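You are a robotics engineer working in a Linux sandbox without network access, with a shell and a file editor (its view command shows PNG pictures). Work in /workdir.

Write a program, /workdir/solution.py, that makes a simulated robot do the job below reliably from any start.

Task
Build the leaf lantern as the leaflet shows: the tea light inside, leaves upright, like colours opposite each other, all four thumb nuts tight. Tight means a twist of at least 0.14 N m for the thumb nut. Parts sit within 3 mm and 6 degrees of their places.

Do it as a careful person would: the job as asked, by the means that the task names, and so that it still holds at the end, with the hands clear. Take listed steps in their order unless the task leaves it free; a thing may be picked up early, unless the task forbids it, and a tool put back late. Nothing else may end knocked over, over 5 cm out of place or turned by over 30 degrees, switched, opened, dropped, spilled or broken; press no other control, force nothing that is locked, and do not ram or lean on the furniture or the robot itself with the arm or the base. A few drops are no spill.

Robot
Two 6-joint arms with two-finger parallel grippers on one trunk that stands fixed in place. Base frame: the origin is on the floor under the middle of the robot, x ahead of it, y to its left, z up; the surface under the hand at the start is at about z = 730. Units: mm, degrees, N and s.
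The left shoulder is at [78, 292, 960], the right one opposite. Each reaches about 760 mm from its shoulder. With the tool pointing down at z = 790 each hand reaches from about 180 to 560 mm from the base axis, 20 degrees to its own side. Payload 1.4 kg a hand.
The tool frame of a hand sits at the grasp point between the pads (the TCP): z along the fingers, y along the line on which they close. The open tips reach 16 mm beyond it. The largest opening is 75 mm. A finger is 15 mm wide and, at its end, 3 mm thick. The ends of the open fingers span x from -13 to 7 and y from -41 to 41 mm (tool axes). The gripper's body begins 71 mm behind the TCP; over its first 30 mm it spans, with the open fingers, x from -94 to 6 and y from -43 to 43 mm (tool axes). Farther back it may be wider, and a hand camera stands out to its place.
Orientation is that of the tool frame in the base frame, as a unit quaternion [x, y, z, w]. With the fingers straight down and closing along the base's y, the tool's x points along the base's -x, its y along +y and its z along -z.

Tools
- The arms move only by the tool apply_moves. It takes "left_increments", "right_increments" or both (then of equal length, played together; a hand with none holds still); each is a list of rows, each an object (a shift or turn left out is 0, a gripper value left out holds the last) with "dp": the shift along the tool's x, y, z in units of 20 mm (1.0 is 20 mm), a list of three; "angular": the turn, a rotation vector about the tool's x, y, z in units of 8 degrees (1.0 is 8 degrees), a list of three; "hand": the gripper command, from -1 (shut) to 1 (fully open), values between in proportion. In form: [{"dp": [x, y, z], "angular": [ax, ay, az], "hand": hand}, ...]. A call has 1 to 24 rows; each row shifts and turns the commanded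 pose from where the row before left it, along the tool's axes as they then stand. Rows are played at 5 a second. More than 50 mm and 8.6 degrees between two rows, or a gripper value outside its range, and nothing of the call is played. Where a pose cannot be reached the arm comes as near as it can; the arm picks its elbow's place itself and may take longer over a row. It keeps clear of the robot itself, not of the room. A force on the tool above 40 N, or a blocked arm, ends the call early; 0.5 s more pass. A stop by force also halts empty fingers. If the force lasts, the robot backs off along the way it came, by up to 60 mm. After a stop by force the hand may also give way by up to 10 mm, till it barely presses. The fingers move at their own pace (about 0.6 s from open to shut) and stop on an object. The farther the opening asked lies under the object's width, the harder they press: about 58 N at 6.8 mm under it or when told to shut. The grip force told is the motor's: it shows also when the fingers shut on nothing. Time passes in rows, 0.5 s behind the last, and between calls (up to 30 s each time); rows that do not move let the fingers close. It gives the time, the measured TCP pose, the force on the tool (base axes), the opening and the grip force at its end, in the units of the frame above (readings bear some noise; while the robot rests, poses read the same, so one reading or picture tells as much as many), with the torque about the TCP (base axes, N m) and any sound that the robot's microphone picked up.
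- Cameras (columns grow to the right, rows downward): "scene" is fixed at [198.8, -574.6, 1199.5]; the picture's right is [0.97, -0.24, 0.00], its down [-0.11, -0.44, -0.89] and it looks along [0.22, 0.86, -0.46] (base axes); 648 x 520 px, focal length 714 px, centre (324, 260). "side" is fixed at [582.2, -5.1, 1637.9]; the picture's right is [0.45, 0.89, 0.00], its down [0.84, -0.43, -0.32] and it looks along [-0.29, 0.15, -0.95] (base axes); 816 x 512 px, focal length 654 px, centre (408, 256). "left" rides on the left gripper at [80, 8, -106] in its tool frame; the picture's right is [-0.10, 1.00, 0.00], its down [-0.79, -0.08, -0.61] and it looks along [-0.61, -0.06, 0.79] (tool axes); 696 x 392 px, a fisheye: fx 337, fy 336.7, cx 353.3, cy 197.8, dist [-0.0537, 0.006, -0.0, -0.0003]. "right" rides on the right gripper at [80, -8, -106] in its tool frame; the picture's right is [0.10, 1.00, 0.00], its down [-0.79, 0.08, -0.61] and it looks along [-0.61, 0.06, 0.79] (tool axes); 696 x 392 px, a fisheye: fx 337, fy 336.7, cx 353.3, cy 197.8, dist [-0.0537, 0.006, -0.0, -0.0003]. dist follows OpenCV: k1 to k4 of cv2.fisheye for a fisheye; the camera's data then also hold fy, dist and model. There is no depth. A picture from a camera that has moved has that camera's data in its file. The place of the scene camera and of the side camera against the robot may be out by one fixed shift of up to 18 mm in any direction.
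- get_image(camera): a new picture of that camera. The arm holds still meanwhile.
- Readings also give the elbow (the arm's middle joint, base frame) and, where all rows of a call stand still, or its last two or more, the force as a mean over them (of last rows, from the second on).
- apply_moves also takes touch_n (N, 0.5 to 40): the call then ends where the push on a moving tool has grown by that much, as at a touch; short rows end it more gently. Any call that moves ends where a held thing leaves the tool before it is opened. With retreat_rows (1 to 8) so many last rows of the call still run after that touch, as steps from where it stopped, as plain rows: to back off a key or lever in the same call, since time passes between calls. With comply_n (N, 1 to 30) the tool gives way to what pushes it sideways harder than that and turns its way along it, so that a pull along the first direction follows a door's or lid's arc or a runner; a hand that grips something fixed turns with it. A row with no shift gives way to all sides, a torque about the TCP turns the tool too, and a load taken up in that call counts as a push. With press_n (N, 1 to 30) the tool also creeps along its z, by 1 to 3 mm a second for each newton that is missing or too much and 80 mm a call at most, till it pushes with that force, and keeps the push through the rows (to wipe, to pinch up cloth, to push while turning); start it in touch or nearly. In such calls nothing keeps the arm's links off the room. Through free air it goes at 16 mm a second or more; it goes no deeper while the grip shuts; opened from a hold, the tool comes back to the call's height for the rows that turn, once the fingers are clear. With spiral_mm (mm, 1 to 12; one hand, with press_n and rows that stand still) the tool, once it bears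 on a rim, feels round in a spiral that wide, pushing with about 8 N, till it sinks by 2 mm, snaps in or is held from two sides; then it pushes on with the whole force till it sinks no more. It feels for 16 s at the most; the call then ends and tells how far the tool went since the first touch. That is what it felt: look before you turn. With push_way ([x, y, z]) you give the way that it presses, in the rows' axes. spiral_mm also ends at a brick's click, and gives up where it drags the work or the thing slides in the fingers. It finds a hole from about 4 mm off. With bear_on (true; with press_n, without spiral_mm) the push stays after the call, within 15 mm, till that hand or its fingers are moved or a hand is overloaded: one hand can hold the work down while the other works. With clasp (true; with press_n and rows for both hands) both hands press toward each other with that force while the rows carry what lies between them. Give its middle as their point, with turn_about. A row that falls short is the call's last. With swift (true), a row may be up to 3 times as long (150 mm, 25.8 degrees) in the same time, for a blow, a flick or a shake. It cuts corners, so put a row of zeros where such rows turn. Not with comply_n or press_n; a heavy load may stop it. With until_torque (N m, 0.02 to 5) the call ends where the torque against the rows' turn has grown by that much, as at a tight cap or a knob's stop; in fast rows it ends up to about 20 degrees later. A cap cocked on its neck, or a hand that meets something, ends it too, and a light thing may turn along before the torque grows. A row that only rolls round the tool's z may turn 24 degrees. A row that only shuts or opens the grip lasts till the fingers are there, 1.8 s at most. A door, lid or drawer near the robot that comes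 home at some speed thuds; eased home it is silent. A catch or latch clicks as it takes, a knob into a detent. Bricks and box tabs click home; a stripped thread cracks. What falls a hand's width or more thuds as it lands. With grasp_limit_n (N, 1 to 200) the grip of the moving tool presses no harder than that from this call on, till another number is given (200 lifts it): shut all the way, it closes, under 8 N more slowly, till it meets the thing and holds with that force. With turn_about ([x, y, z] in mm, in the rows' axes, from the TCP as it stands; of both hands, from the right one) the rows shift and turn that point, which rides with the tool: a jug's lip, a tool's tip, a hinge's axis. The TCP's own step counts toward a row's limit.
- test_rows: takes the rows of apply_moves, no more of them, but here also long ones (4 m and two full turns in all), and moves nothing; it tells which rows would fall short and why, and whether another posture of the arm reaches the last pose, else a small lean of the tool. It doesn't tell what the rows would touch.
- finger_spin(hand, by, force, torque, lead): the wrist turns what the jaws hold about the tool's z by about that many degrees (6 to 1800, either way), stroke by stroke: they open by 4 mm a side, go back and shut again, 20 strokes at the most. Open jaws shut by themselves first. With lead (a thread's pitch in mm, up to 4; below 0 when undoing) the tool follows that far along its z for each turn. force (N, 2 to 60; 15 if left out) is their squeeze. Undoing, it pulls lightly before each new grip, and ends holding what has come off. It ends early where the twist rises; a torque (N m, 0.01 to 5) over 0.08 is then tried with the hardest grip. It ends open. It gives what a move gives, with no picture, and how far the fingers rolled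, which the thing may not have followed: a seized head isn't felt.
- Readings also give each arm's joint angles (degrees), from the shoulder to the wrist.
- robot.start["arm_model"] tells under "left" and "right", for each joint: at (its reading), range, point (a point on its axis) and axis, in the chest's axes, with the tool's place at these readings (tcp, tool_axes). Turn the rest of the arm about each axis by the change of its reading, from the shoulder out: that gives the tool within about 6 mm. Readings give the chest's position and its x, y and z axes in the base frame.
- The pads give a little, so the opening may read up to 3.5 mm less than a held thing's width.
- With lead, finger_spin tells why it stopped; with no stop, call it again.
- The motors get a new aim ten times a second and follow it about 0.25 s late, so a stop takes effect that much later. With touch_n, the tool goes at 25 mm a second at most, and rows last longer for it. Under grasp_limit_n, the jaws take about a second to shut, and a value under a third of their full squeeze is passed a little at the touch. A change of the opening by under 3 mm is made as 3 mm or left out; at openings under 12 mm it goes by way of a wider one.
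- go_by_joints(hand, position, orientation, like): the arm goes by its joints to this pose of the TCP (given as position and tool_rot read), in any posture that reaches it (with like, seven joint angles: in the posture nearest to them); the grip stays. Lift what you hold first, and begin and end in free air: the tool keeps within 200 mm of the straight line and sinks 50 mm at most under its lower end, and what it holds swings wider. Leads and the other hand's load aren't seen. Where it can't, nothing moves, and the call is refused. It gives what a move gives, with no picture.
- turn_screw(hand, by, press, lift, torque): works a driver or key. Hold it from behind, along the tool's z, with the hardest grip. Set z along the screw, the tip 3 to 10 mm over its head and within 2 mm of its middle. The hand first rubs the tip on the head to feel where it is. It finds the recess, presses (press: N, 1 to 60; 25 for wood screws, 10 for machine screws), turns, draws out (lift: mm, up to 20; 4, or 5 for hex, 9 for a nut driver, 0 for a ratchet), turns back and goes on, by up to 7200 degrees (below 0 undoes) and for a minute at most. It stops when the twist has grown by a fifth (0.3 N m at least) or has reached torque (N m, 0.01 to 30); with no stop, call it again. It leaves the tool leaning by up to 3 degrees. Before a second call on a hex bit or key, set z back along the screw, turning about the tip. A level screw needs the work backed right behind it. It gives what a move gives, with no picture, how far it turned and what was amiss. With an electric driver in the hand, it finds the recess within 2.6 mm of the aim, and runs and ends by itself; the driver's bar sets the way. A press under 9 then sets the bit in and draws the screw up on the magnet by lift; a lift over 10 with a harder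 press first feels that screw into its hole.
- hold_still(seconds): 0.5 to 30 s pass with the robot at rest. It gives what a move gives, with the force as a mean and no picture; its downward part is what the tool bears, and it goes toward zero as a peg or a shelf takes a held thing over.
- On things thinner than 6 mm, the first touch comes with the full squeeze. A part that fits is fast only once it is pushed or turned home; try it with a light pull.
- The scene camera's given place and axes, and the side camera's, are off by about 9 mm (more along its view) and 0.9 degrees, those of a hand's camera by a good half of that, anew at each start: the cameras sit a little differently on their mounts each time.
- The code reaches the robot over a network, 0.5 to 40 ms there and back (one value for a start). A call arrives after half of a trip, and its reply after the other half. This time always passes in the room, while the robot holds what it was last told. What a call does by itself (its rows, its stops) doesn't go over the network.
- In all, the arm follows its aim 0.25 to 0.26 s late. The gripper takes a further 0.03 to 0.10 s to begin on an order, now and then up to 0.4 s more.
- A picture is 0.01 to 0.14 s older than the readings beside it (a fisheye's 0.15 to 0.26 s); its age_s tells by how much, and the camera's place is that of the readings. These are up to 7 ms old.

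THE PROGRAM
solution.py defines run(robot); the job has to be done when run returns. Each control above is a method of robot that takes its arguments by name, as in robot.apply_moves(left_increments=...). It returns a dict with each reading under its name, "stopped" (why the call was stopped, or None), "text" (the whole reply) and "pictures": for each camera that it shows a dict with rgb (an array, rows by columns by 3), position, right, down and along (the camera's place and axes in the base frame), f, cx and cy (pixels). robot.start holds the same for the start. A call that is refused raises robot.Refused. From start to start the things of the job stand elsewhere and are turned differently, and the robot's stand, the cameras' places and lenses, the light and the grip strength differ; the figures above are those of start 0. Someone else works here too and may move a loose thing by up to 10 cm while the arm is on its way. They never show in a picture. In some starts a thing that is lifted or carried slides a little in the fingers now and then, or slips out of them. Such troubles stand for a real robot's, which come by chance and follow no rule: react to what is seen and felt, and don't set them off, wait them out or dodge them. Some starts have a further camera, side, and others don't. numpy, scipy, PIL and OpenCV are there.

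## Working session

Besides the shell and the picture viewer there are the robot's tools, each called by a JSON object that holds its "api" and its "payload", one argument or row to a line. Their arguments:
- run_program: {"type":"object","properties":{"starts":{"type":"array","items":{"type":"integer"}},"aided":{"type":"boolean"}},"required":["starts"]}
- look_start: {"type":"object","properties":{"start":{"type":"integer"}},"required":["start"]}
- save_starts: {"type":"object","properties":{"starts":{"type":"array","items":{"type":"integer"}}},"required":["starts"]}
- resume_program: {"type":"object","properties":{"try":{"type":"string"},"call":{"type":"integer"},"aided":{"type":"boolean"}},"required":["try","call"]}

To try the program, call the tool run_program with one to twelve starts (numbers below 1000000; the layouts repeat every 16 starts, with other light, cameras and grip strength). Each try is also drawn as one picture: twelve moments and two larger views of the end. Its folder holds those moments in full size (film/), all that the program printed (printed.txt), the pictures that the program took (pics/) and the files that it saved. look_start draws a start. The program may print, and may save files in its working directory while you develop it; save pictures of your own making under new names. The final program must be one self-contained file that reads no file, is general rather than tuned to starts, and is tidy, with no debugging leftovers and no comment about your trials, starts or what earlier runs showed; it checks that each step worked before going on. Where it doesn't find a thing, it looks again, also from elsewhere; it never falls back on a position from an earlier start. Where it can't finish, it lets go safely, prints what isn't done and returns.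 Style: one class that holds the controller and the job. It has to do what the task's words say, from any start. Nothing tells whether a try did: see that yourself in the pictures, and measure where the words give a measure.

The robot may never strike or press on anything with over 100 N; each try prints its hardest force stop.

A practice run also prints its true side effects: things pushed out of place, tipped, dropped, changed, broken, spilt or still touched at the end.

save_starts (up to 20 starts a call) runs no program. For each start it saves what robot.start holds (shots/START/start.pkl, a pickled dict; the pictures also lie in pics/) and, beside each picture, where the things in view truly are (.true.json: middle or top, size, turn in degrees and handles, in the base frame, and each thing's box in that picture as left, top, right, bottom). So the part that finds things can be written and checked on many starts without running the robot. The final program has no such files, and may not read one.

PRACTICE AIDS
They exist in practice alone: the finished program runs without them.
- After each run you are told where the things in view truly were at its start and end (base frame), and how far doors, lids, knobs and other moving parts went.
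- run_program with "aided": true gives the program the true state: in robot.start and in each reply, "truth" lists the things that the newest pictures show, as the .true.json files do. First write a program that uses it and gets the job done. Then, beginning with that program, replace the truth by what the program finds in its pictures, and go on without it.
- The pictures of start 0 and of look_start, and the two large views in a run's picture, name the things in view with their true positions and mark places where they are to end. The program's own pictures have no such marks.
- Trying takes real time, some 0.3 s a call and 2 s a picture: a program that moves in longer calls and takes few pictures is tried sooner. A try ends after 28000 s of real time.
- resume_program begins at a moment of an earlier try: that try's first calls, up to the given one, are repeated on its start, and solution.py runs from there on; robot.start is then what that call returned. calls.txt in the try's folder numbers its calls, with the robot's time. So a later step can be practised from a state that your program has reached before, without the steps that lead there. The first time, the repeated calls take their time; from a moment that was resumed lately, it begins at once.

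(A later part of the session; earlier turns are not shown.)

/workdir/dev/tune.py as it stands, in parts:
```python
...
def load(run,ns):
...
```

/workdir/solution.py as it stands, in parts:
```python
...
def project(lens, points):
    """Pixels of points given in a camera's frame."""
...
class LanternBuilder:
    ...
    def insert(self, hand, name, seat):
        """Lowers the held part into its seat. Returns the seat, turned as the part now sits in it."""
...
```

{"api": "run_program", "payload": {
  "starts": [657,658,659,660,661,663,664,666,667,668,669,671]
}}

```text
start 657: the program ran to its end; ended at 1864 s after 1532 calls; force stops 0; side effects: none; picture: runs/042_start657/film.png
truly, at the start (base frame, mm): battery tea light middle [380.0, -340.0, 755.0], turned -19.0 degrees; grooved post middle [400.0, 287.0, 789.0], turned -90.0 degrees; lantern pane middle [443.0, -263.0, 788.0], turned -90.0 degrees; grooved post middle [400.0, 232.0, 789.0], turned -90.0 degrees; lantern pane middle [533.0, -263.0, 788.0], turned -90.0 degrees; grooved post middle [400.0, 177.0, 789.0], turned -90.0 degrees; lantern pane middle [578.0, -263.0, 788.0], turned -90.0 degrees; grooved post middle [400.0, 122.0, 789.0], turned -90.0 degrees; lantern pane middle [488.0, -263.0, 788.0], turned -90.0 degrees; lantern roof middle [512.0, 176.0, 749.0], turned -14.0 degrees; lantern dome middle [302.0, -321.0, 757.0], turned 83.0 degrees; thumb nut middle [341.0, 77.0, 746.0], turned -170.0 degrees; thumb nut middle [342.0, -53.0, 746.0], turned -168.0 degrees; thumb nut middle [403.0, 2.0, 746.0], turned -112.0 degrees; thumb nut middle [393.0, -56.0, 746.0], turned 22.0 degrees; lantern work board middle [450.0, -28.0, 745.0], turned -90.0 degrees
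truly, at the end (base frame, mm): battery tea light middle [505.0, -28.0, 768.0], turned 21.0 degrees; grooved post middle [554.0, 21.0, 801.0], turned -90.0 degrees; lantern pane middle [554.0, -28.0, 800.0], turned -90.0 degrees; grooved post middle [454.0, -78.0, 801.0], turned -179.0 degrees; lantern pane middle [504.0, -79.0, 800.0], turned 180.0 degrees; grooved post middle [454.0, 21.0, 801.0], turned -90.0 degrees; lantern pane middle [454.0, -28.0, 800.0], turned -90.0 degrees; grooved post middle [554.0, -78.0, 801.0], turned -180.0 degrees; lantern pane middle [503.0, 22.0, 800.0], turned -180.0 degrees; lantern roof middle [505.0, -29.0, 862.0], turned 0.0 degrees; lantern dome middle [505.0, -28.0, 882.0], turned 159.0 degrees; thumb nut middle [554.0, 22.0, 863.0], turned -19.0 degrees; thumb nut middle [554.0, -78.0, 863.0], turned 45.0 degrees; thumb nut middle [454.0, 21.0, 863.0], turned 179.0 degrees; thumb nut middle [454.0, -79.0, 863.0], turned -66.0 degrees; leaf pane middle [446.0, 458.0, 739.0], turned 0.0 degrees
The lantern is built.

start 658: the program ran to its end; ended at 1957 s after 1634 calls; force stops 0; side effects: none; picture: runs/042_start658/film.png
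truly, at the start (base frame, mm): battery tea light middle [407.0, -220.0, 755.0], turned -16.0 degrees; grooved post middle [400.0, 287.0, 789.0], turned -90.0 degrees; lantern pane middle [447.0, -263.0, 788.0], turned -90.0 degrees; grooved post middle [400.0, 232.0, 789.0], turned -90.0 degrees; lantern pane middle [533.0, -263.0, 788.0], turned -90.0 degrees; grooved post middle [400.0, 177.0, 789.0], turned -90.0 degrees; lantern pane middle [578.0, -263.0, 788.0], turned -90.0 degrees; grooved post middle [400.0, 122.0, 789.0], turned -90.0 degrees; lantern pane middle [489.0, -263.0, 788.0], turned -90.0 degrees; lantern roof middle [565.0, 254.0, 749.0], turned -175.0 degrees; lantern dome middle [495.0, -162.0, 757.0], turned -141.0 degrees; thumb nut middle [487.0, 69.0, 747.0], turned -90.0 degrees; thumb nut middle [345.0, -3.0, 746.0], turned -90.0 degrees; thumb nut middle [405.0, -106.0, 747.0], turned 169.0 degrees; thumb nut middle [347.0, -45.0, 746.0], turned -137.0 degrees; lantern work board middle [450.0, -28.0, 745.0], turned -90.0 degrees
truly, at the end (base frame, mm): battery tea light middle [505.0, -28.0, 768.0], turned -21.0 degrees; grooved post middle [556.0, 23.0, 801.0], turned -91.0 degrees; lantern pane middle [555.0, -28.0, 800.0], turned -90.0 degrees; grooved post middle [456.0, -77.0, 801.0], turned 180.0 degrees; lantern pane middle [506.0, -77.0, 800.0], turned 180.0 degrees; grooved post middle [456.0, 23.0, 801.0], turned -91.0 degrees; lantern pane middle [455.0, -27.0, 800.0], turned -90.0 degrees; grooved post middle [556.0, -77.0, 801.0], turned -179.0 degrees; lantern pane middle [505.0, 23.0, 800.0], turned -180.0 degrees; lantern roof middle [506.0, -27.0, 862.0], turned 180.0 degrees; lantern dome middle [507.0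, -27.0, 882.0], turned -125.0 degrees; thumb nut middle [456.0, 23.0, 863.0], turned -169.0 degrees; thumb nut middle [556.0, 23.0, 863.0], turned -66.0 degrees; thumb nut middle [556.0, -77.0, 863.0], turned 88.0 degrees; thumb nut middle [456.0, -77.0, 863.0], turned 71.0 degrees; leaf pane middle [446.0, 458.0, 739.0], turned 0.0 degrees
The lantern is built.

start 659: the program ran to its end; ended at 1902 s after 1519 calls; force stops 0; side effects: none; picture: runs/042_start659/film.png
truly, at the start (base frame, mm): battery tea light middle [228.0, -44.0, 755.0], turned 154.0 degrees; grooved post middle [350.0, 337.0, 789.0], turned -90.0 degrees; lantern pane middle [394.0, -213.0, 788.0], turned -90.0 degrees; grooved post middle [350.0, 282.0, 789.0], turned -90.0 degrees; lantern pane middle [484.0, -213.0, 788.0], turned -90.0 degrees; grooved post middle [350.0, 227.0, 789.0], turned -90.0 degrees; lantern pane middle [529.0, -213.0, 788.0], turned -90.0 degrees; grooved post middle [350.0, 172.0, 789.0], turned -90.0 degrees; lantern pane middle [439.0, -213.0, 788.0], turned -90.0 degrees; lantern roof middle [534.0, 322.0, 749.0], turned -93.0 degrees; lantern dome middle [332.0, -302.0, 757.0], turned 10.0 degrees; thumb nut middle [329.0, 131.0, 746.0], turned 95.0 degrees; thumb nut middle [347.0, -85.0, 746.0], turned -145.0 degrees; thumb nut middle [295.0, -8.0, 746.0], turned -90.0 degrees; thumb nut middle [295.0, -63.0, 746.0], turned -90.0 degrees; lantern work board middle [400.0, 22.0, 745.0], turned -90.0 degrees
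truly, at the end (base frame, mm): battery tea light middle [457.0, 24.0, 768.0], turned 85.0 degrees; grooved post middle [506.0, -27.0, 801.0], turned 179.0 degrees; lantern pane middle [506.0, 23.0, 800.0], turned -90.0 degrees; grooved post middle [506.0, 73.0, 801.0], turned -89.0 degrees; lantern pane middle [455.0, -26.0, 800.0], turned -180.0 degrees; grooved post middle [406.0, -27.0, 801.0], turned -179.0 degrees; lantern pane middle [405.0, 23.0, 800.0], turned -90.0 degrees; grooved post middle [406.0, 73.0, 801.0], turned 180.0 degrees; lantern pane middle [456.0, 73.0, 800.0], turned -180.0 degrees; lantern roof middle [456.0, 23.0, 862.0], turned -180.0 degrees; lantern dome middle [457.0, 23.0, 882.0], turned 54.0 degrees; thumb nut middle [406.0, 73.0, 863.0], turned 81.0 degrees; thumb nut middle [506.0, -26.0, 863.0], turned 42.0 degrees; thumb nut middle [406.0, -27.0, 863.0], turned -85.0 degrees; thumb nut middle [506.0, 74.0, 863.0], turned -85.0 degrees; leaf pane middle [396.0, 508.0, 739.0], turned 0.0 degrees
The lantern is built.

start 660: the program ran to its end; ended at 1918 s after 1573 calls; force stops 0; side effects: none; picture: runs/042_start660/film.png
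truly, at the start (base frame, mm): battery tea light middle [410.0, -379.0, 755.0], turned -89.0 degrees; grooved post middle [350.0, 287.0, 789.0], turned -90.0 degrees; lantern pane middle [393.0, -263.0, 788.0], turned -90.0 degrees; grooved post middle [350.0, 232.0, 789.0], turned -90.0 degrees; lantern pane middle [483.0, -263.0, 788.0], turned -90.0 degrees; grooved post middle [350.0, 177.0, 789.0], turned -90.0 degrees; lantern pane middle [528.0, -263.0, 788.0], turned -90.0 degrees; grooved post middle [350.0, 122.0, 789.0], turned -90.0 degrees; lantern pane middle [438.0, -263.0, 788.0], turned -90.0 degrees; lantern roof middle [498.0, 178.0, 749.0], turned -53.0 degrees; lantern dome middle [479.0, -161.0, 757.0], turned 86.0 degrees; thumb nut middle [358.0, -102.0, 747.0], turned -28.0 degrees; thumb nut middle [353.0, 43.0, 747.0], turned -167.0 degrees; thumb nut middle [336.0, -7.0, 746.0], turned 51.0 degrees; thumb nut middle [295.0, -113.0, 746.0], turned -90.0 degrees; lantern work board middle [400.0, -28.0, 745.0], turned -90.0 degrees
truly, at the end (base frame, mm): battery tea light middle [455.0, -28.0, 768.0], turned -41.0 degrees; grooved post middle [505.0, 22.0, 801.0], turned -91.0 degrees; lantern pane middle [405.0, -27.0, 800.0], turned -90.0 degrees; grooved post middle [405.0, -77.0, 801.0], turned -180.0 degrees; lantern pane middle [456.0, 23.0, 800.0], turned 180.0 degrees; grooved post middle [406.0, 22.0, 801.0], turned 180.0 degrees; lantern pane middle [505.0, -28.0, 800.0], turned -90.0 degrees; grooved post middle [505.0, -77.0, 801.0], turned -180.0 degrees; lantern pane middle [455.0, -78.0, 800.0], turned 180.0 degrees; lantern roof middle [456.0, -28.0, 862.0], turned -90.0 degrees; lantern dome middle [456.0, -28.0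, 882.0], turned 101.0 degrees; thumb nut middle [405.0, -77.0, 863.0], turned 61.0 degrees; thumb nut middle [506.0, 22.0, 863.0], turned -90.0 degrees; thumb nut middle [406.0, 23.0, 863.0], turned 46.0 degrees; thumb nut middle [505.0, -78.0, 863.0], turned 82.0 degrees; leaf pane middle [396.0, 458.0, 739.0], turned 0.0 degrees
The lantern is built.

start 661: the program ran to its end; ended at 1982 s after 1610 calls; force stops 0; side effects: none; picture: runs/042_start661/film.png
truly, at the start (base frame, mm): battery tea light middle [331.0, -211.0, 755.0], turned -70.0 degrees; grooved post middle [450.0, 337.0, 789.0], turned -90.0 degrees; lantern pane middle [493.0, -213.0, 788.0], turned -90.0 degrees; grooved post middle [450.0, 282.0, 789.0], turned -90.0 degrees; lantern pane middle [583.0, -213.0, 788.0], turned -90.0 degrees; grooved post middle [450.0, 227.0, 789.0], turned -90.0 degrees; lantern pane middle [628.0, -213.0, 788.0], turned -90.0 degrees; grooved post middle [450.0, 172.0, 789.0], turned -90.0 degrees; lantern pane middle [538.0, -213.0, 788.0], turned -90.0 degrees; lantern roof middle [607.0, 341.0, 749.0], turned 135.0 degrees; lantern dome middle [332.0, -73.0, 757.0], turned 172.0 degrees; thumb nut middle [469.0, 130.0, 746.0], turned -121.0 degrees; thumb nut middle [470.0, -74.0, 747.0], turned -29.0 degrees; thumb nut middle [396.0, 47.0, 746.0], turned 113.0 degrees; thumb nut middle [441.0, 76.0, 746.0], turned -83.0 degrees; lantern work board middle [500.0, 22.0, 745.0], turned -90.0 degrees
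truly, at the end (base frame, mm): battery tea light middle [556.0, 22.0, 768.0], turned -53.0 degrees; grooved post middle [607.0, 71.0, 801.0], turned -91.0 degrees; lantern pane middle [606.0, 21.0, 800.0], turned -91.0 degrees; grooved post middle [605.0, -28.0, 801.0], turned -90.0 degrees; lantern pane middle [556.0, -28.0, 800.0], turned 180.0 degrees; grooved post middle [506.0, -28.0, 801.0], turned -179.0 degrees; lantern pane middle [506.0, 22.0, 800.0], turned -90.0 degrees; grooved post middle [506.0, 72.0, 801.0], turned 178.0 degrees; lantern pane middle [557.0, 71.0, 800.0], turned 180.0 degrees; lantern roof middle [557.0, 21.0, 862.0], turned 90.0 degrees; lantern dome middle [557.0, 22.0, 882.0], turned -180.0 degrees; thumb nut middle [606.0, 72.0, 863.0], turned -4.0 degrees; thumb nut middle [506.0, -28.0, 863.0], turned -173.0 degrees; thumb nut middle [506.0, 72.0, 863.0], turned 24.0 degrees; thumb nut middle [606.0, -28.0, 863.0], turned 154.0 degrees; leaf pane middle [496.0, 508.0, 739.0], turned 0.0 degrees
The lantern is built.

start 663: the program ran to its end; ended at 1847 s after 1501 calls; force stops 0; side effects: none; picture: runs/042_start663/film.png
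truly, at the start (base frame, mm): battery tea light middle [294.0, -141.0, 755.0], turned 67.0 degrees; grooved post middle [300.0, 437.0, 789.0], turned -90.0 degrees; lantern pane middle [343.0, -113.0, 788.0], turned -90.0 degrees; grooved post middle [300.0, 382.0, 789.0], turned -90.0 degrees; lantern pane middle [433.0, -113.0, 788.0], turned -90.0 degrees; grooved post middle [300.0, 327.0, 789.0], turned -90.0 degrees; lantern pane middle [478.0, -113.0, 788.0], turned -90.0 degrees; grooved post middle [300.0, 272.0, 789.0], turned -90.0 degrees; lantern pane middle [388.0, -113.0, 788.0], turned -90.0 degrees; lantern roof middle [412.0, 385.0, 749.0], turned 170.0 degrees; lantern dome middle [476.0, -3.0, 757.0], turned 88.0 degrees; thumb nut middle [246.0, 154.0, 746.0], turned 163.0 degrees; thumb nut middle [286.0, 173.0, 746.0], turned -87.0 degrees; thumb nut middle [353.0, 229.0, 746.0], turned 45.0 degrees; thumb nut middle [293.0, 35.0, 746.0], turned -132.0 degrees; lantern work board middle [350.0, 122.0, 745.0], turned -90.0 degrees
truly, at the end (base frame, mm): battery tea light middle [406.0, 121.0, 768.0], turned -42.0 degrees; grooved post middle [456.0, 71.0, 801.0], turned 179.0 degrees; lantern pane middle [456.0, 121.0, 800.0], turned -91.0 degrees; grooved post middle [357.0, 172.0, 801.0], turned -91.0 degrees; lantern pane middle [405.0, 71.0, 800.0], turned 179.0 degrees; grooved post middle [356.0, 72.0, 801.0], turned -179.0 degrees; lantern pane middle [356.0, 121.0, 800.0], turned -91.0 degrees; grooved post middle [457.0, 171.0, 801.0], turned -89.0 degrees; lantern pane middle [406.0, 171.0, 800.0], turned 180.0 degrees; lantern roof middle [407.0, 121.0, 862.0], turned 90.0 degrees; lantern dome middle [407.0, 122.0, 882.0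], turned 178.0 degrees; thumb nut middle [356.0, 72.0, 863.0], turned 13.0 degrees; thumb nut middle [357.0, 172.0, 863.0], turned -175.0 degrees; thumb nut middle [457.0, 171.0, 863.0], turned 124.0 degrees; thumb nut middle [456.0, 71.0, 863.0], turned -20.0 degrees; leaf pane middle [452.0, 596.0, 739.0], turned 144.0 degrees
The lantern is built.

start 664: the program ran to its end; ended at 1840 s after 1495 calls; force stops 0; side effects: none; picture: runs/042_start664/film.png
truly, at the start (base frame, mm): battery tea light middle [438.0, -95.0, 755.0], turned -173.0 degrees; grooved post middle [400.0, 337.0, 789.0], turned -90.0 degrees; lantern pane middle [443.0, -213.0, 788.0], turned -90.0 degrees; grooved post middle [400.0, 282.0, 789.0], turned -90.0 degrees; lantern pane middle [533.0, -213.0, 788.0], turned -90.0 degrees; grooved post middle [400.0, 227.0, 789.0], turned -90.0 degrees; lantern pane middle [578.0, -213.0, 788.0], turned -90.0 degrees; grooved post middle [400.0, 172.0, 789.0], turned -90.0 degrees; lantern pane middle [488.0, -213.0, 788.0], turned -90.0 degrees; lantern roof middle [555.0, 251.0, 749.0], turned -112.0 degrees; lantern dome middle [399.0, -246.0, 757.0], turned 93.0 degrees; thumb nut middle [411.0, 33.0, 747.0], turned 124.0 degrees; thumb nut middle [388.0, 115.0, 746.0], turned 154.0 degrees; thumb nut middle [375.0, -39.0, 746.0], turned 6.0 degrees; thumb nut middle [345.0, 111.0, 746.0], turned -52.0 degrees; lantern work board middle [450.0, 22.0, 745.0], turned -90.0 degrees
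truly, at the end (base frame, mm): battery tea light middle [504.0, 23.0, 768.0], turned -154.0 degrees; grooved post middle [555.0, 73.0, 801.0], turned -90.0 degrees; lantern pane middle [555.0, 24.0, 800.0], turned -90.0 degrees; grooved post middle [555.0, -26.0, 801.0], turned 179.0 degrees; lantern pane middle [506.0, -27.0, 800.0], turned 180.0 degrees; grooved post middle [455.0, -27.0, 801.0], turned -179.0 degrees; lantern pane middle [455.0, 22.0, 800.0], turned -90.0 degrees; grooved post middle [455.0, 73.0, 801.0], turned -179.0 degrees; lantern pane middle [504.0, 73.0, 800.0], turned -180.0 degrees; lantern roof middle [506.0, 22.0, 862.0], turned -180.0 degrees; lantern dome middle [506.0, 22.0, 882.0], turned 122.0 degrees; thumb nut middle [455.0, -27.0, 863.0], turned -8.0 degrees; thumb nut middle [455.0, 73.0, 863.0], turned 96.0 degrees; thumb nut middle [555.0, -27.0, 863.0], turned 156.0 degrees; thumb nut middle [555.0, 73.0, 863.0], turned 24.0 degrees; leaf pane middle [446.0, 508.0, 739.0], turned 0.0 degrees
The lantern is built.

start 666: the program ran to its end; ended at 1846 s after 1537 calls; force stops 0; side effects: none; picture: runs/042_start666/film.png
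truly, at the start (base frame, mm): battery tea light middle [263.0, 159.0, 752.0], turned 131.0 degrees; grooved post middle [400.0, 437.0, 789.0], turned -90.0 degrees; lantern pane middle [443.0, -113.0, 788.0], turned -90.0 degrees; grooved post middle [400.0, 382.0, 789.0], turned -90.0 degrees; lantern pane middle [533.0, -113.0, 788.0], turned -90.0 degrees; grooved post middle [400.0, 327.0, 789.0], turned -90.0 degrees; lantern pane middle [578.0, -113.0, 788.0], turned -90.0 degrees; grooved post middle [400.0, 272.0, 789.0], turned -90.0 degrees; lantern pane middle [488.0, -113.0, 788.0], turned -90.0 degrees; lantern roof middle [553.0, 369.0, 749.0], turned -105.0 degrees; lantern dome middle [530.0, -219.0, 757.0], turned -69.0 degrees; thumb nut middle [411.0, 109.0, 747.0], turned -42.0 degrees; thumb nut middle [361.0, 175.0, 746.0], turned -80.0 degrees; thumb nut middle [345.0, 92.0, 746.0], turned -90.0 degrees; thumb nut middle [406.0, 38.0, 747.0], turned -46.0 degrees; lantern work board middle [450.0, 122.0, 745.0], turned -90.0 degrees
truly, at the end (base frame, mm): battery tea light middle [506.0, 121.0, 768.0], turned -105.0 degrees; grooved post middle [455.0, 172.0, 801.0], turned -90.0 degrees; lantern pane middle [555.0, 122.0, 800.0], turned -90.0 degrees; grooved post middle [455.0, 72.0, 801.0], turned -179.0 degrees; lantern pane middle [506.0, 72.0, 800.0], turned -180.0 degrees; grooved post middle [555.0, 172.0, 801.0], turned -89.0 degrees; lantern pane middle [455.0, 121.0, 800.0], turned -90.0 degrees; grooved post middle [555.0, 73.0, 801.0], turned -89.0 degrees; lantern pane middle [505.0, 172.0, 800.0], turned -180.0 degrees; lantern roof middle [506.0, 122.0, 862.0], turned -180.0 degrees; lantern dome middle [505.0,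 123.0, 882.0], turned -24.0 degrees; thumb nut middle [455.0, 72.0, 863.0], turned -58.0 degrees; thumb nut middle [455.0, 172.0, 863.0], turned -91.0 degrees; thumb nut middle [555.0, 172.0, 863.0], turned 42.0 degrees; thumb nut middle [555.0, 72.0, 863.0], turned 90.0 degrees; leaf pane middle [446.0, 608.0, 739.0], turned 0.0 degrees
The lantern is built.

start 667: the program ran to its end; ended at 1912 s after 1581 calls; force stops 0; side effects: none; picture: runs/042_start667/film.png
truly, at the start (base frame, mm): battery tea light middle [338.0, -103.0, 755.0], turned -75.0 degrees; grooved post middle [450.0, 237.0, 789.0], turned -90.0 degrees; lantern pane middle [494.0, -313.0, 788.0], turned -90.0 degrees; grooved post middle [450.0, 182.0, 789.0], turned -90.0 degrees; lantern pane middle [584.0, -313.0, 788.0], turned -90.0 degrees; grooved post middle [450.0, 127.0, 789.0], turned -90.0 degrees; lantern pane middle [629.0, -313.0, 788.0], turned -90.0 degrees; grooved post middle [450.0, 72.0, 789.0], turned -90.0 degrees; lantern pane middle [539.0, -313.0, 788.0], turned -90.0 degrees; lantern roof middle [589.0, 133.0, 749.0], turned 79.0 degrees; lantern dome middle [368.0, -420.0, 757.0], turned 42.0 degrees; thumb nut middle [535.0, 22.0, 747.0], turned 38.0 degrees; thumb nut middle [446.0, -28.0, 746.0], turned 57.0 degrees; thumb nut middle [491.0, -189.0, 746.0], turned 121.0 degrees; thumb nut middle [437.0, -128.0, 746.0], turned -28.0 degrees; leaf pane middle [496.0, 408.0, 739.0], turned 0.0 degrees
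truly, at the end (base frame, mm): battery tea light middle [555.0, -78.0, 768.0], turned -86.0 degrees; grooved post middle [605.0, -28.0, 801.0], turned -90.0 degrees; lantern pane middle [554.0, -28.0, 800.0], turned -179.0 degrees; grooved post middle [505.0, -128.0, 801.0], turned 180.0 degrees; lantern pane middle [505.0, -78.0, 800.0], turned 90.0 degrees; grooved post middle [505.0, -29.0, 801.0], turned -91.0 degrees; lantern pane middle [555.0, -128.0, 800.0], turned 0.0 degrees; grooved post middle [606.0, -128.0, 801.0], turned -89.0 degrees; lantern pane middle [605.0, -77.0, 800.0], turned -90.0 degrees; lantern roof middle [556.0, -79.0, 862.0], turned 90.0 degrees; lantern dome middle [555.0, -79.0, 882.0], turned 87.0 degrees; thumb nut middle [505.0, -28.0, 863.0], turned -12.0 degrees; thumb nut middle [505.0, -128.0, 863.0], turned -121.0 degrees; thumb nut middle [605.0, -128.0, 863.0], turned -17.0 degrees; thumb nut middle [605.0, -28.0, 863.0], turned 72.0 degrees; leaf pane middle [496.0, 408.0, 739.0], turned 0.0 degrees
The lantern is built.

start 668: the program ran to its end; ended at 1927 s after 1600 calls; force stops 0; side effects: none; picture: runs/042_start668/film.png
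truly, at the start (base frame, mm): battery tea light middle [315.0, -1.0, 752.0], turned -65.0 degrees; grooved post middle [450.0, 287.0, 789.0], turned -90.0 degrees; lantern pane middle [493.0, -263.0, 788.0], turned -90.0 degrees; grooved post middle [450.0, 232.0, 789.0], turned -90.0 degrees; lantern pane middle [583.0, -263.0, 788.0], turned -90.0 degrees; grooved post middle [450.0, 177.0, 789.0], turned -90.0 degrees; lantern pane middle [628.0, -263.0, 788.0], turned -90.0 degrees; grooved post middle [450.0, 122.0, 789.0], turned -90.0 degrees; lantern pane middle [538.0, -263.0, 788.0], turned -90.0 degrees; lantern roof middle [633.0, 274.0, 749.0], turned 91.0 degrees; lantern dome middle [370.0, -250.0, 757.0], turned 64.0 degrees; thumb nut middle [397.0, -30.0, 746.0], turned -91.0 degrees; thumb nut middle [437.0, 9.0, 746.0], turned -136.0 degrees; thumb nut middle [455.0, 52.0, 747.0], turned -15.0 degrees; thumb nut middle [470.0, -133.0, 746.0], turned 7.0 degrees; lantern work board middle [500.0, -28.0, 745.0], turned -90.0 degrees
truly, at the end (base frame, mm): battery tea light middle [556.0, -27.0, 768.0], turned -82.0 degrees; grooved post middle [605.0, -77.0, 801.0], turned -90.0 degrees; lantern pane middle [604.0, -27.0, 800.0], turned -90.0 degrees; grooved post middle [605.0, 22.0, 801.0], turned -91.0 degrees; lantern pane middle [555.0, -77.0, 800.0], turned 0.0 degrees; grooved post middle [505.0, -78.0, 801.0], turned -89.0 degrees; lantern pane middle [505.0, -27.0, 800.0], turned 90.0 degrees; grooved post middle [505.0, 22.0, 801.0], turned -91.0 degrees; lantern pane middle [555.0, 23.0, 800.0], turned -180.0 degrees; lantern roof middle [556.0, -28.0, 862.0], turned 90.0 degrees; lantern dome middle [557.0, -28.0, 882.0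], turned 79.0 degrees; thumb nut middle [505.0, -78.0, 863.0], turned -161.0 degrees; thumb nut middle [605.0, 23.0, 863.0], turned -59.0 degrees; thumb nut middle [505.0, 22.0, 863.0], turned -5.0 degrees; thumb nut middle [605.0, -77.0, 863.0], turned -94.0 degrees; leaf pane middle [496.0, 458.0, 739.0], turned 0.0 degrees
The lantern is built.

start 669: the program ran to its end; ended at 1788 s after 1488 calls; force stops 0; side effects: none; picture: runs/042_start669/film.png
truly, at the start (base frame, mm): battery tea light middle [287.0, -47.0, 755.0], turned 139.0 degrees; grooved post middle [350.0, 287.0, 789.0], turned -90.0 degrees; lantern pane middle [393.0, -263.0, 788.0], turned -90.0 degrees; grooved post middle [350.0, 232.0, 789.0], turned -90.0 degrees; lantern pane middle [483.0, -263.0, 788.0], turned -90.0 degrees; grooved post middle [350.0, 177.0, 789.0], turned -90.0 degrees; lantern pane middle [528.0, -263.0, 788.0], turned -90.0 degrees; grooved post middle [350.0, 122.0, 789.0], turned -90.0 degrees; lantern pane middle [438.0, -263.0, 788.0], turned -90.0 degrees; lantern roof middle [513.0, 149.0, 749.0], turned 3.0 degrees; lantern dome middle [343.0, -361.0, 757.0], turned 95.0 degrees; thumb nut middle [295.0, 52.0, 746.0], turned -90.0 degrees; thumb nut middle [343.0, -91.0, 746.0], turned 26.0 degrees; thumb nut middle [347.0, -137.0, 746.0], turned 20.0 degrees; thumb nut middle [340.0, -15.0, 746.0], turned 96.0 degrees; lantern work board middle [400.0, -28.0, 745.0], turned -90.0 degrees
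truly, at the end (base frame, mm): battery tea light middle [457.0, -28.0, 768.0], turned 117.0 degrees; grooved post middle [507.0, 22.0, 801.0], turned -90.0 degrees; lantern pane middle [405.0, -27.0, 800.0], turned -91.0 degrees; grooved post middle [405.0, -77.0, 801.0], turned -180.0 degrees; lantern pane middle [457.0, 22.0, 800.0], turned 179.0 degrees; grooved post middle [406.0, 22.0, 801.0], turned -91.0 degrees; lantern pane middle [506.0, -29.0, 800.0], turned -91.0 degrees; grooved post middle [505.0, -78.0, 801.0], turned 179.0 degrees; lantern pane middle [456.0, -78.0, 800.0], turned 179.0 degrees; lantern roof middle [457.0, -28.0, 862.0], turned -1.0 degrees; lantern dome middle [456.0, -28.0, 882.0], turned 140.0 degrees; thumb nut middle [406.0, 22.0, 863.0], turned -142.0 degrees; thumb nut middle [506.0, 21.0, 863.0], turned 138.0 degrees; thumb nut middle [505.0, -79.0, 863.0], turned -110.0 degrees; thumb nut middle [405.0, -78.0, 863.0], turned -137.0 degrees; leaf pane middle [396.0, 458.0, 739.0], turned 0.0 degrees
The lantern is built.

start 671: the program ran to its end; ended at 1848 s after 1545 calls; force stops 0; side effects: none; picture: runs/042_start671/film.png
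truly, at the start (base frame, mm): battery tea light middle [335.0, -114.0, 755.0], turned 34.0 degrees; grooved post middle [450.0, 287.0, 789.0], turned -90.0 degrees; lantern pane middle [494.0, -263.0, 788.0], turned -90.0 degrees; grooved post middle [450.0, 232.0, 789.0], turned -90.0 degrees; lantern pane middle [584.0, -263.0, 788.0], turned -90.0 degrees; grooved post middle [450.0, 177.0, 789.0], turned -90.0 degrees; lantern pane middle [629.0, -263.0, 788.0], turned -90.0 degrees; grooved post middle [450.0, 122.0, 789.0], turned -90.0 degrees; lantern pane middle [539.0, -263.0, 788.0], turned -90.0 degrees; lantern roof middle [553.0, 216.0, 749.0], turned -4.0 degrees; lantern dome middle [340.0, -202.0, 757.0], turned 87.0 degrees; thumb nut middle [447.0, 53.0, 746.0], turned 48.0 degrees; thumb nut middle [504.0, 79.0, 746.0], turned -101.0 degrees; thumb nut middle [401.0, -27.0, 746.0], turned 118.0 degrees; thumb nut middle [456.0, -47.0, 747.0], turned -17.0 degrees; lantern work board middle [500.0, -28.0, 745.0], turned -90.0 degrees
truly, at the end (base frame, mm): battery tea light middle [555.0, -28.0, 768.0], turned 37.0 degrees; grooved post middle [605.0, -77.0, 801.0], turned -90.0 degrees; lantern pane middle [604.0, -27.0, 800.0], turned -90.0 degrees; grooved post middle [605.0, 23.0, 801.0], turned -91.0 degrees; lantern pane middle [554.0, -77.0, 800.0], turned 0.0 degrees; grooved post middle [504.0, -77.0, 801.0], turned 180.0 degrees; lantern pane middle [504.0, -27.0, 800.0], turned 90.0 degrees; grooved post middle [505.0, 22.0, 801.0], turned -91.0 degrees; lantern pane middle [555.0, 22.0, 800.0], turned -180.0 degrees; lantern roof middle [555.0, -28.0, 862.0], turned 0.0 degrees; lantern dome middle [556.0, -28.0, 882.0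], turned 103.0 degrees; thumb nut middle [505.0, 23.0, 863.0], turned 43.0 degrees; thumb nut middle [605.0, 22.0, 863.0], turned 68.0 degrees; thumb nut middle [504.0, -77.0, 863.0], turned 27.0 degrees; thumb nut middle [604.0, -78.0, 863.0], turned 162.0 degrees; leaf pane middle [496.0, 458.0, 739.0], turned 0.0 degrees
The lantern is built.
```

```bash
cd /workdir; cmp solution.py runs/042_start657/solution.py && echo "solution.py is the file that ran"; python - <<'EOF'
import cv2,glob,json,os,numpy as np,sys
sys.path.insert(0,'.')
import solution as S
B={0:(350,122),7:(350,122),1:(450,-28),2:(450,-28),3:(400,22),4:(400,-28),13:(400,-28),5:(500,22),6:(350,-28),8:(450,22),9:(400,72),10:(450,122),11:(500,-78),12:(500,-28),15:(500,-28),14:(350,22)}
ends=[];tops=[]
for R in sorted(glob.glob('runs/042_*')):
    n=R[-3:]
    f=cv2.imread(sorted(glob.glob(R+'/film/*.png'))[-1]); f=cv2.resize(f,(400,320)); cv2.putText(f,n,(5,25),0,.8,(0,0,255),2); ends.append(f)
cv2.imwrite('v/ends.png',np.vstack([np.hstack(ends[i:i+4]) for i in range(0,12,4)]))
hs=[]
for R in sorted(glob.glob('runs/042_*')):
    n=R[-3:]; bx,by=B[int(n)%16]; c=np.array([bx+55,by,805.])
    P=sorted(glob.glob(R+'/pics/*.png'),key=lambda f:int(os.path.basename(f).split('_')[0]))[-30:]
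    best=None
    for p in P:
        if not p.endswith(('left.png','right.png')): continue
        L=json.load(open(p[:-3]+'json')); d=c-np.array(L['position']); q=np.array([d@L['right'],d@L['down'],d@L['along']])
        if q[2]<=0: continue
        u=S.project(L,q[None])[0]; side=np.hypot(*d[:2])/np.linalg.norm(d); diag=abs(np.sin(2*np.arctan2(d[1],d[0])))
        sc=side+0.5*diag-(u[1]>260)*2-(abs(u[0]-350)>260)*2-(u[1]<30)*2
        if best is None or sc>best[0]: best=(sc,p,u)
    im=cv2.getRectSubPix(cv2.imread(best[1]),(260,220),(float(best[2][0]),float(best[2][1])))
    im=cv2.resize((255*(im/255.)**.7).astype(np.uint8),(390,330)); cv2.putText(im,n,(5,25),0,.8,(0,0,255),2); hs.append(im)
cv2.imwrite('v/hands.png',np.vstack([np.hstack(hs[i:i+4]) for i in range(0,12,4)]))
EOF
```

```text
solution.py is the file that ran
```

View /workdir/v/ends.png

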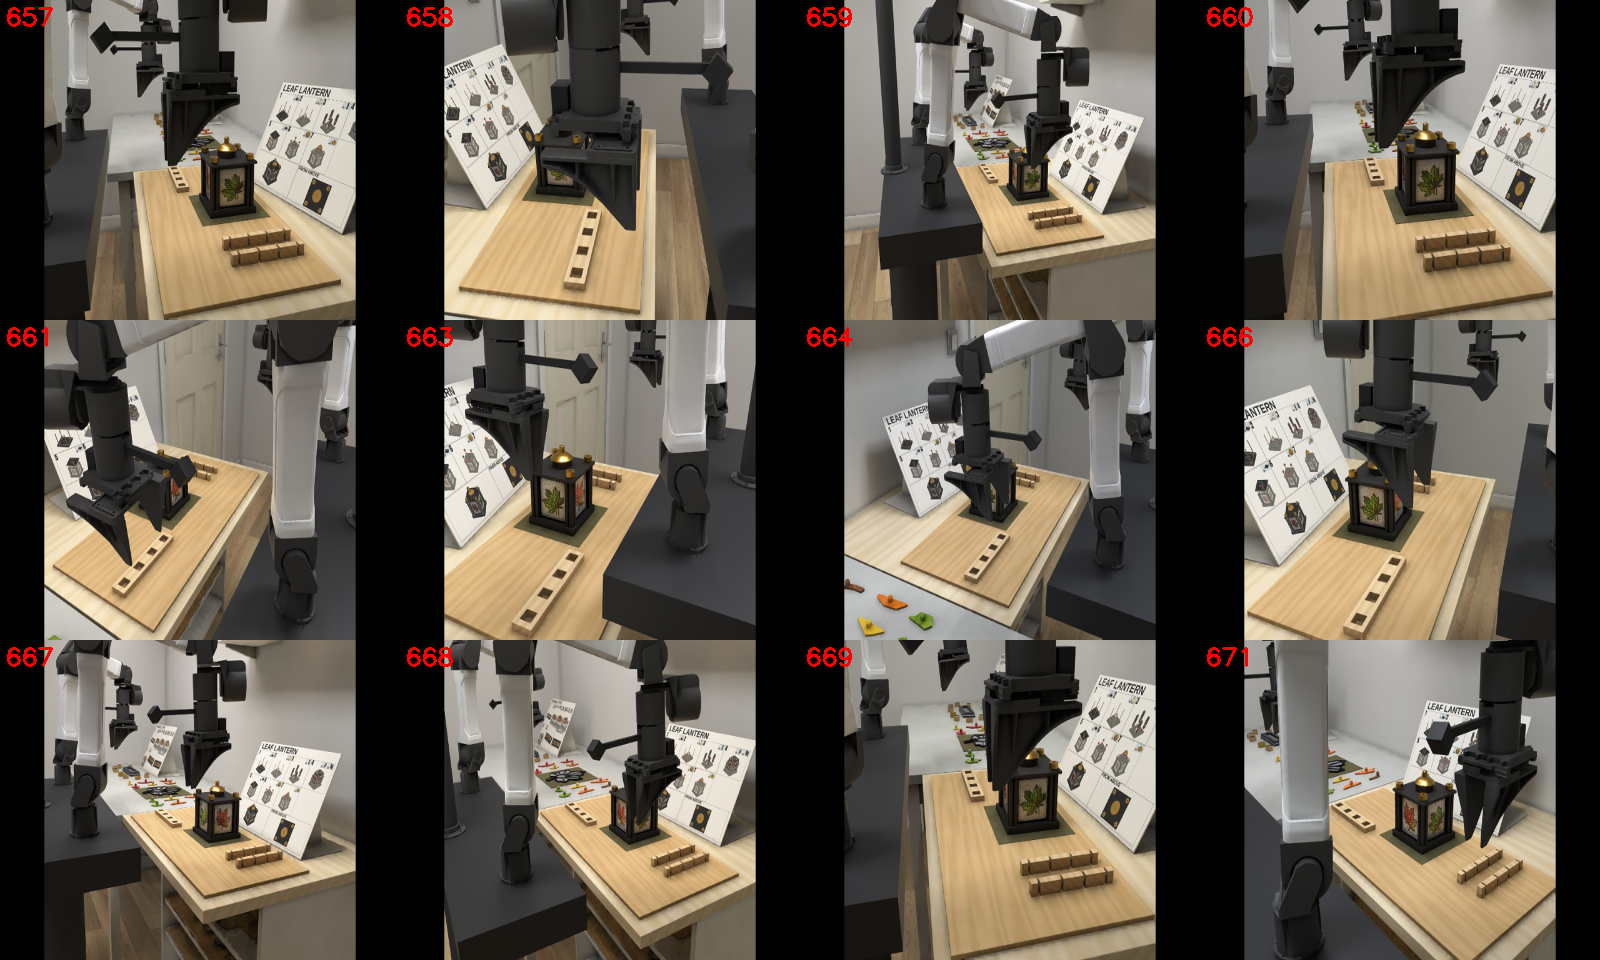

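View /workdir/v/hands.png

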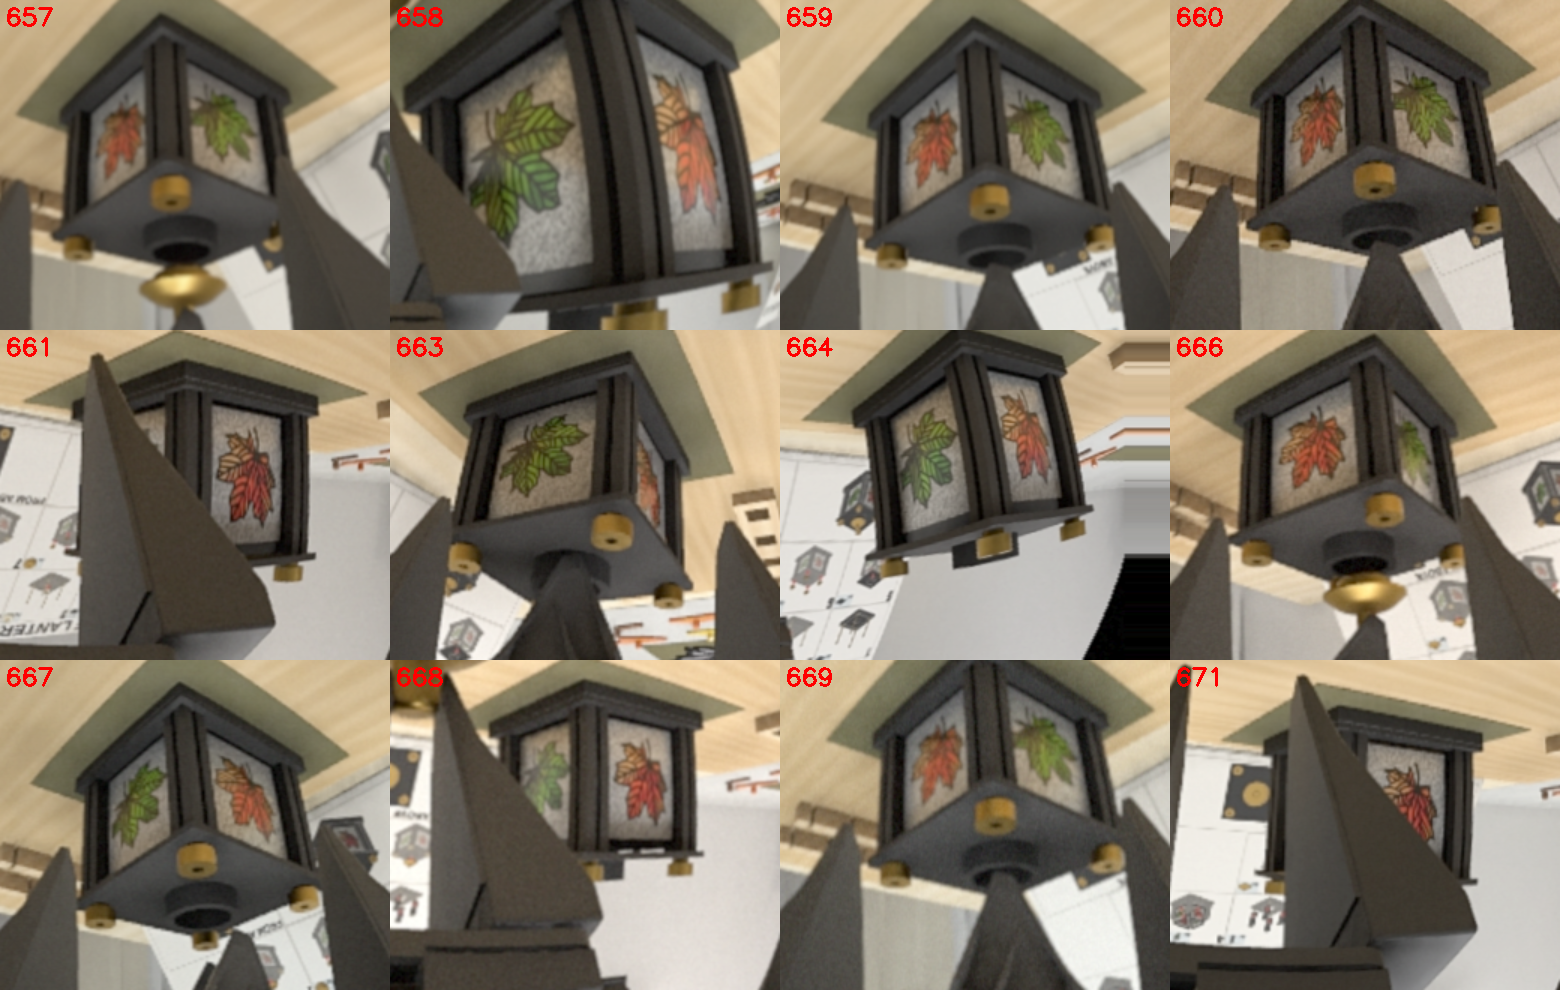

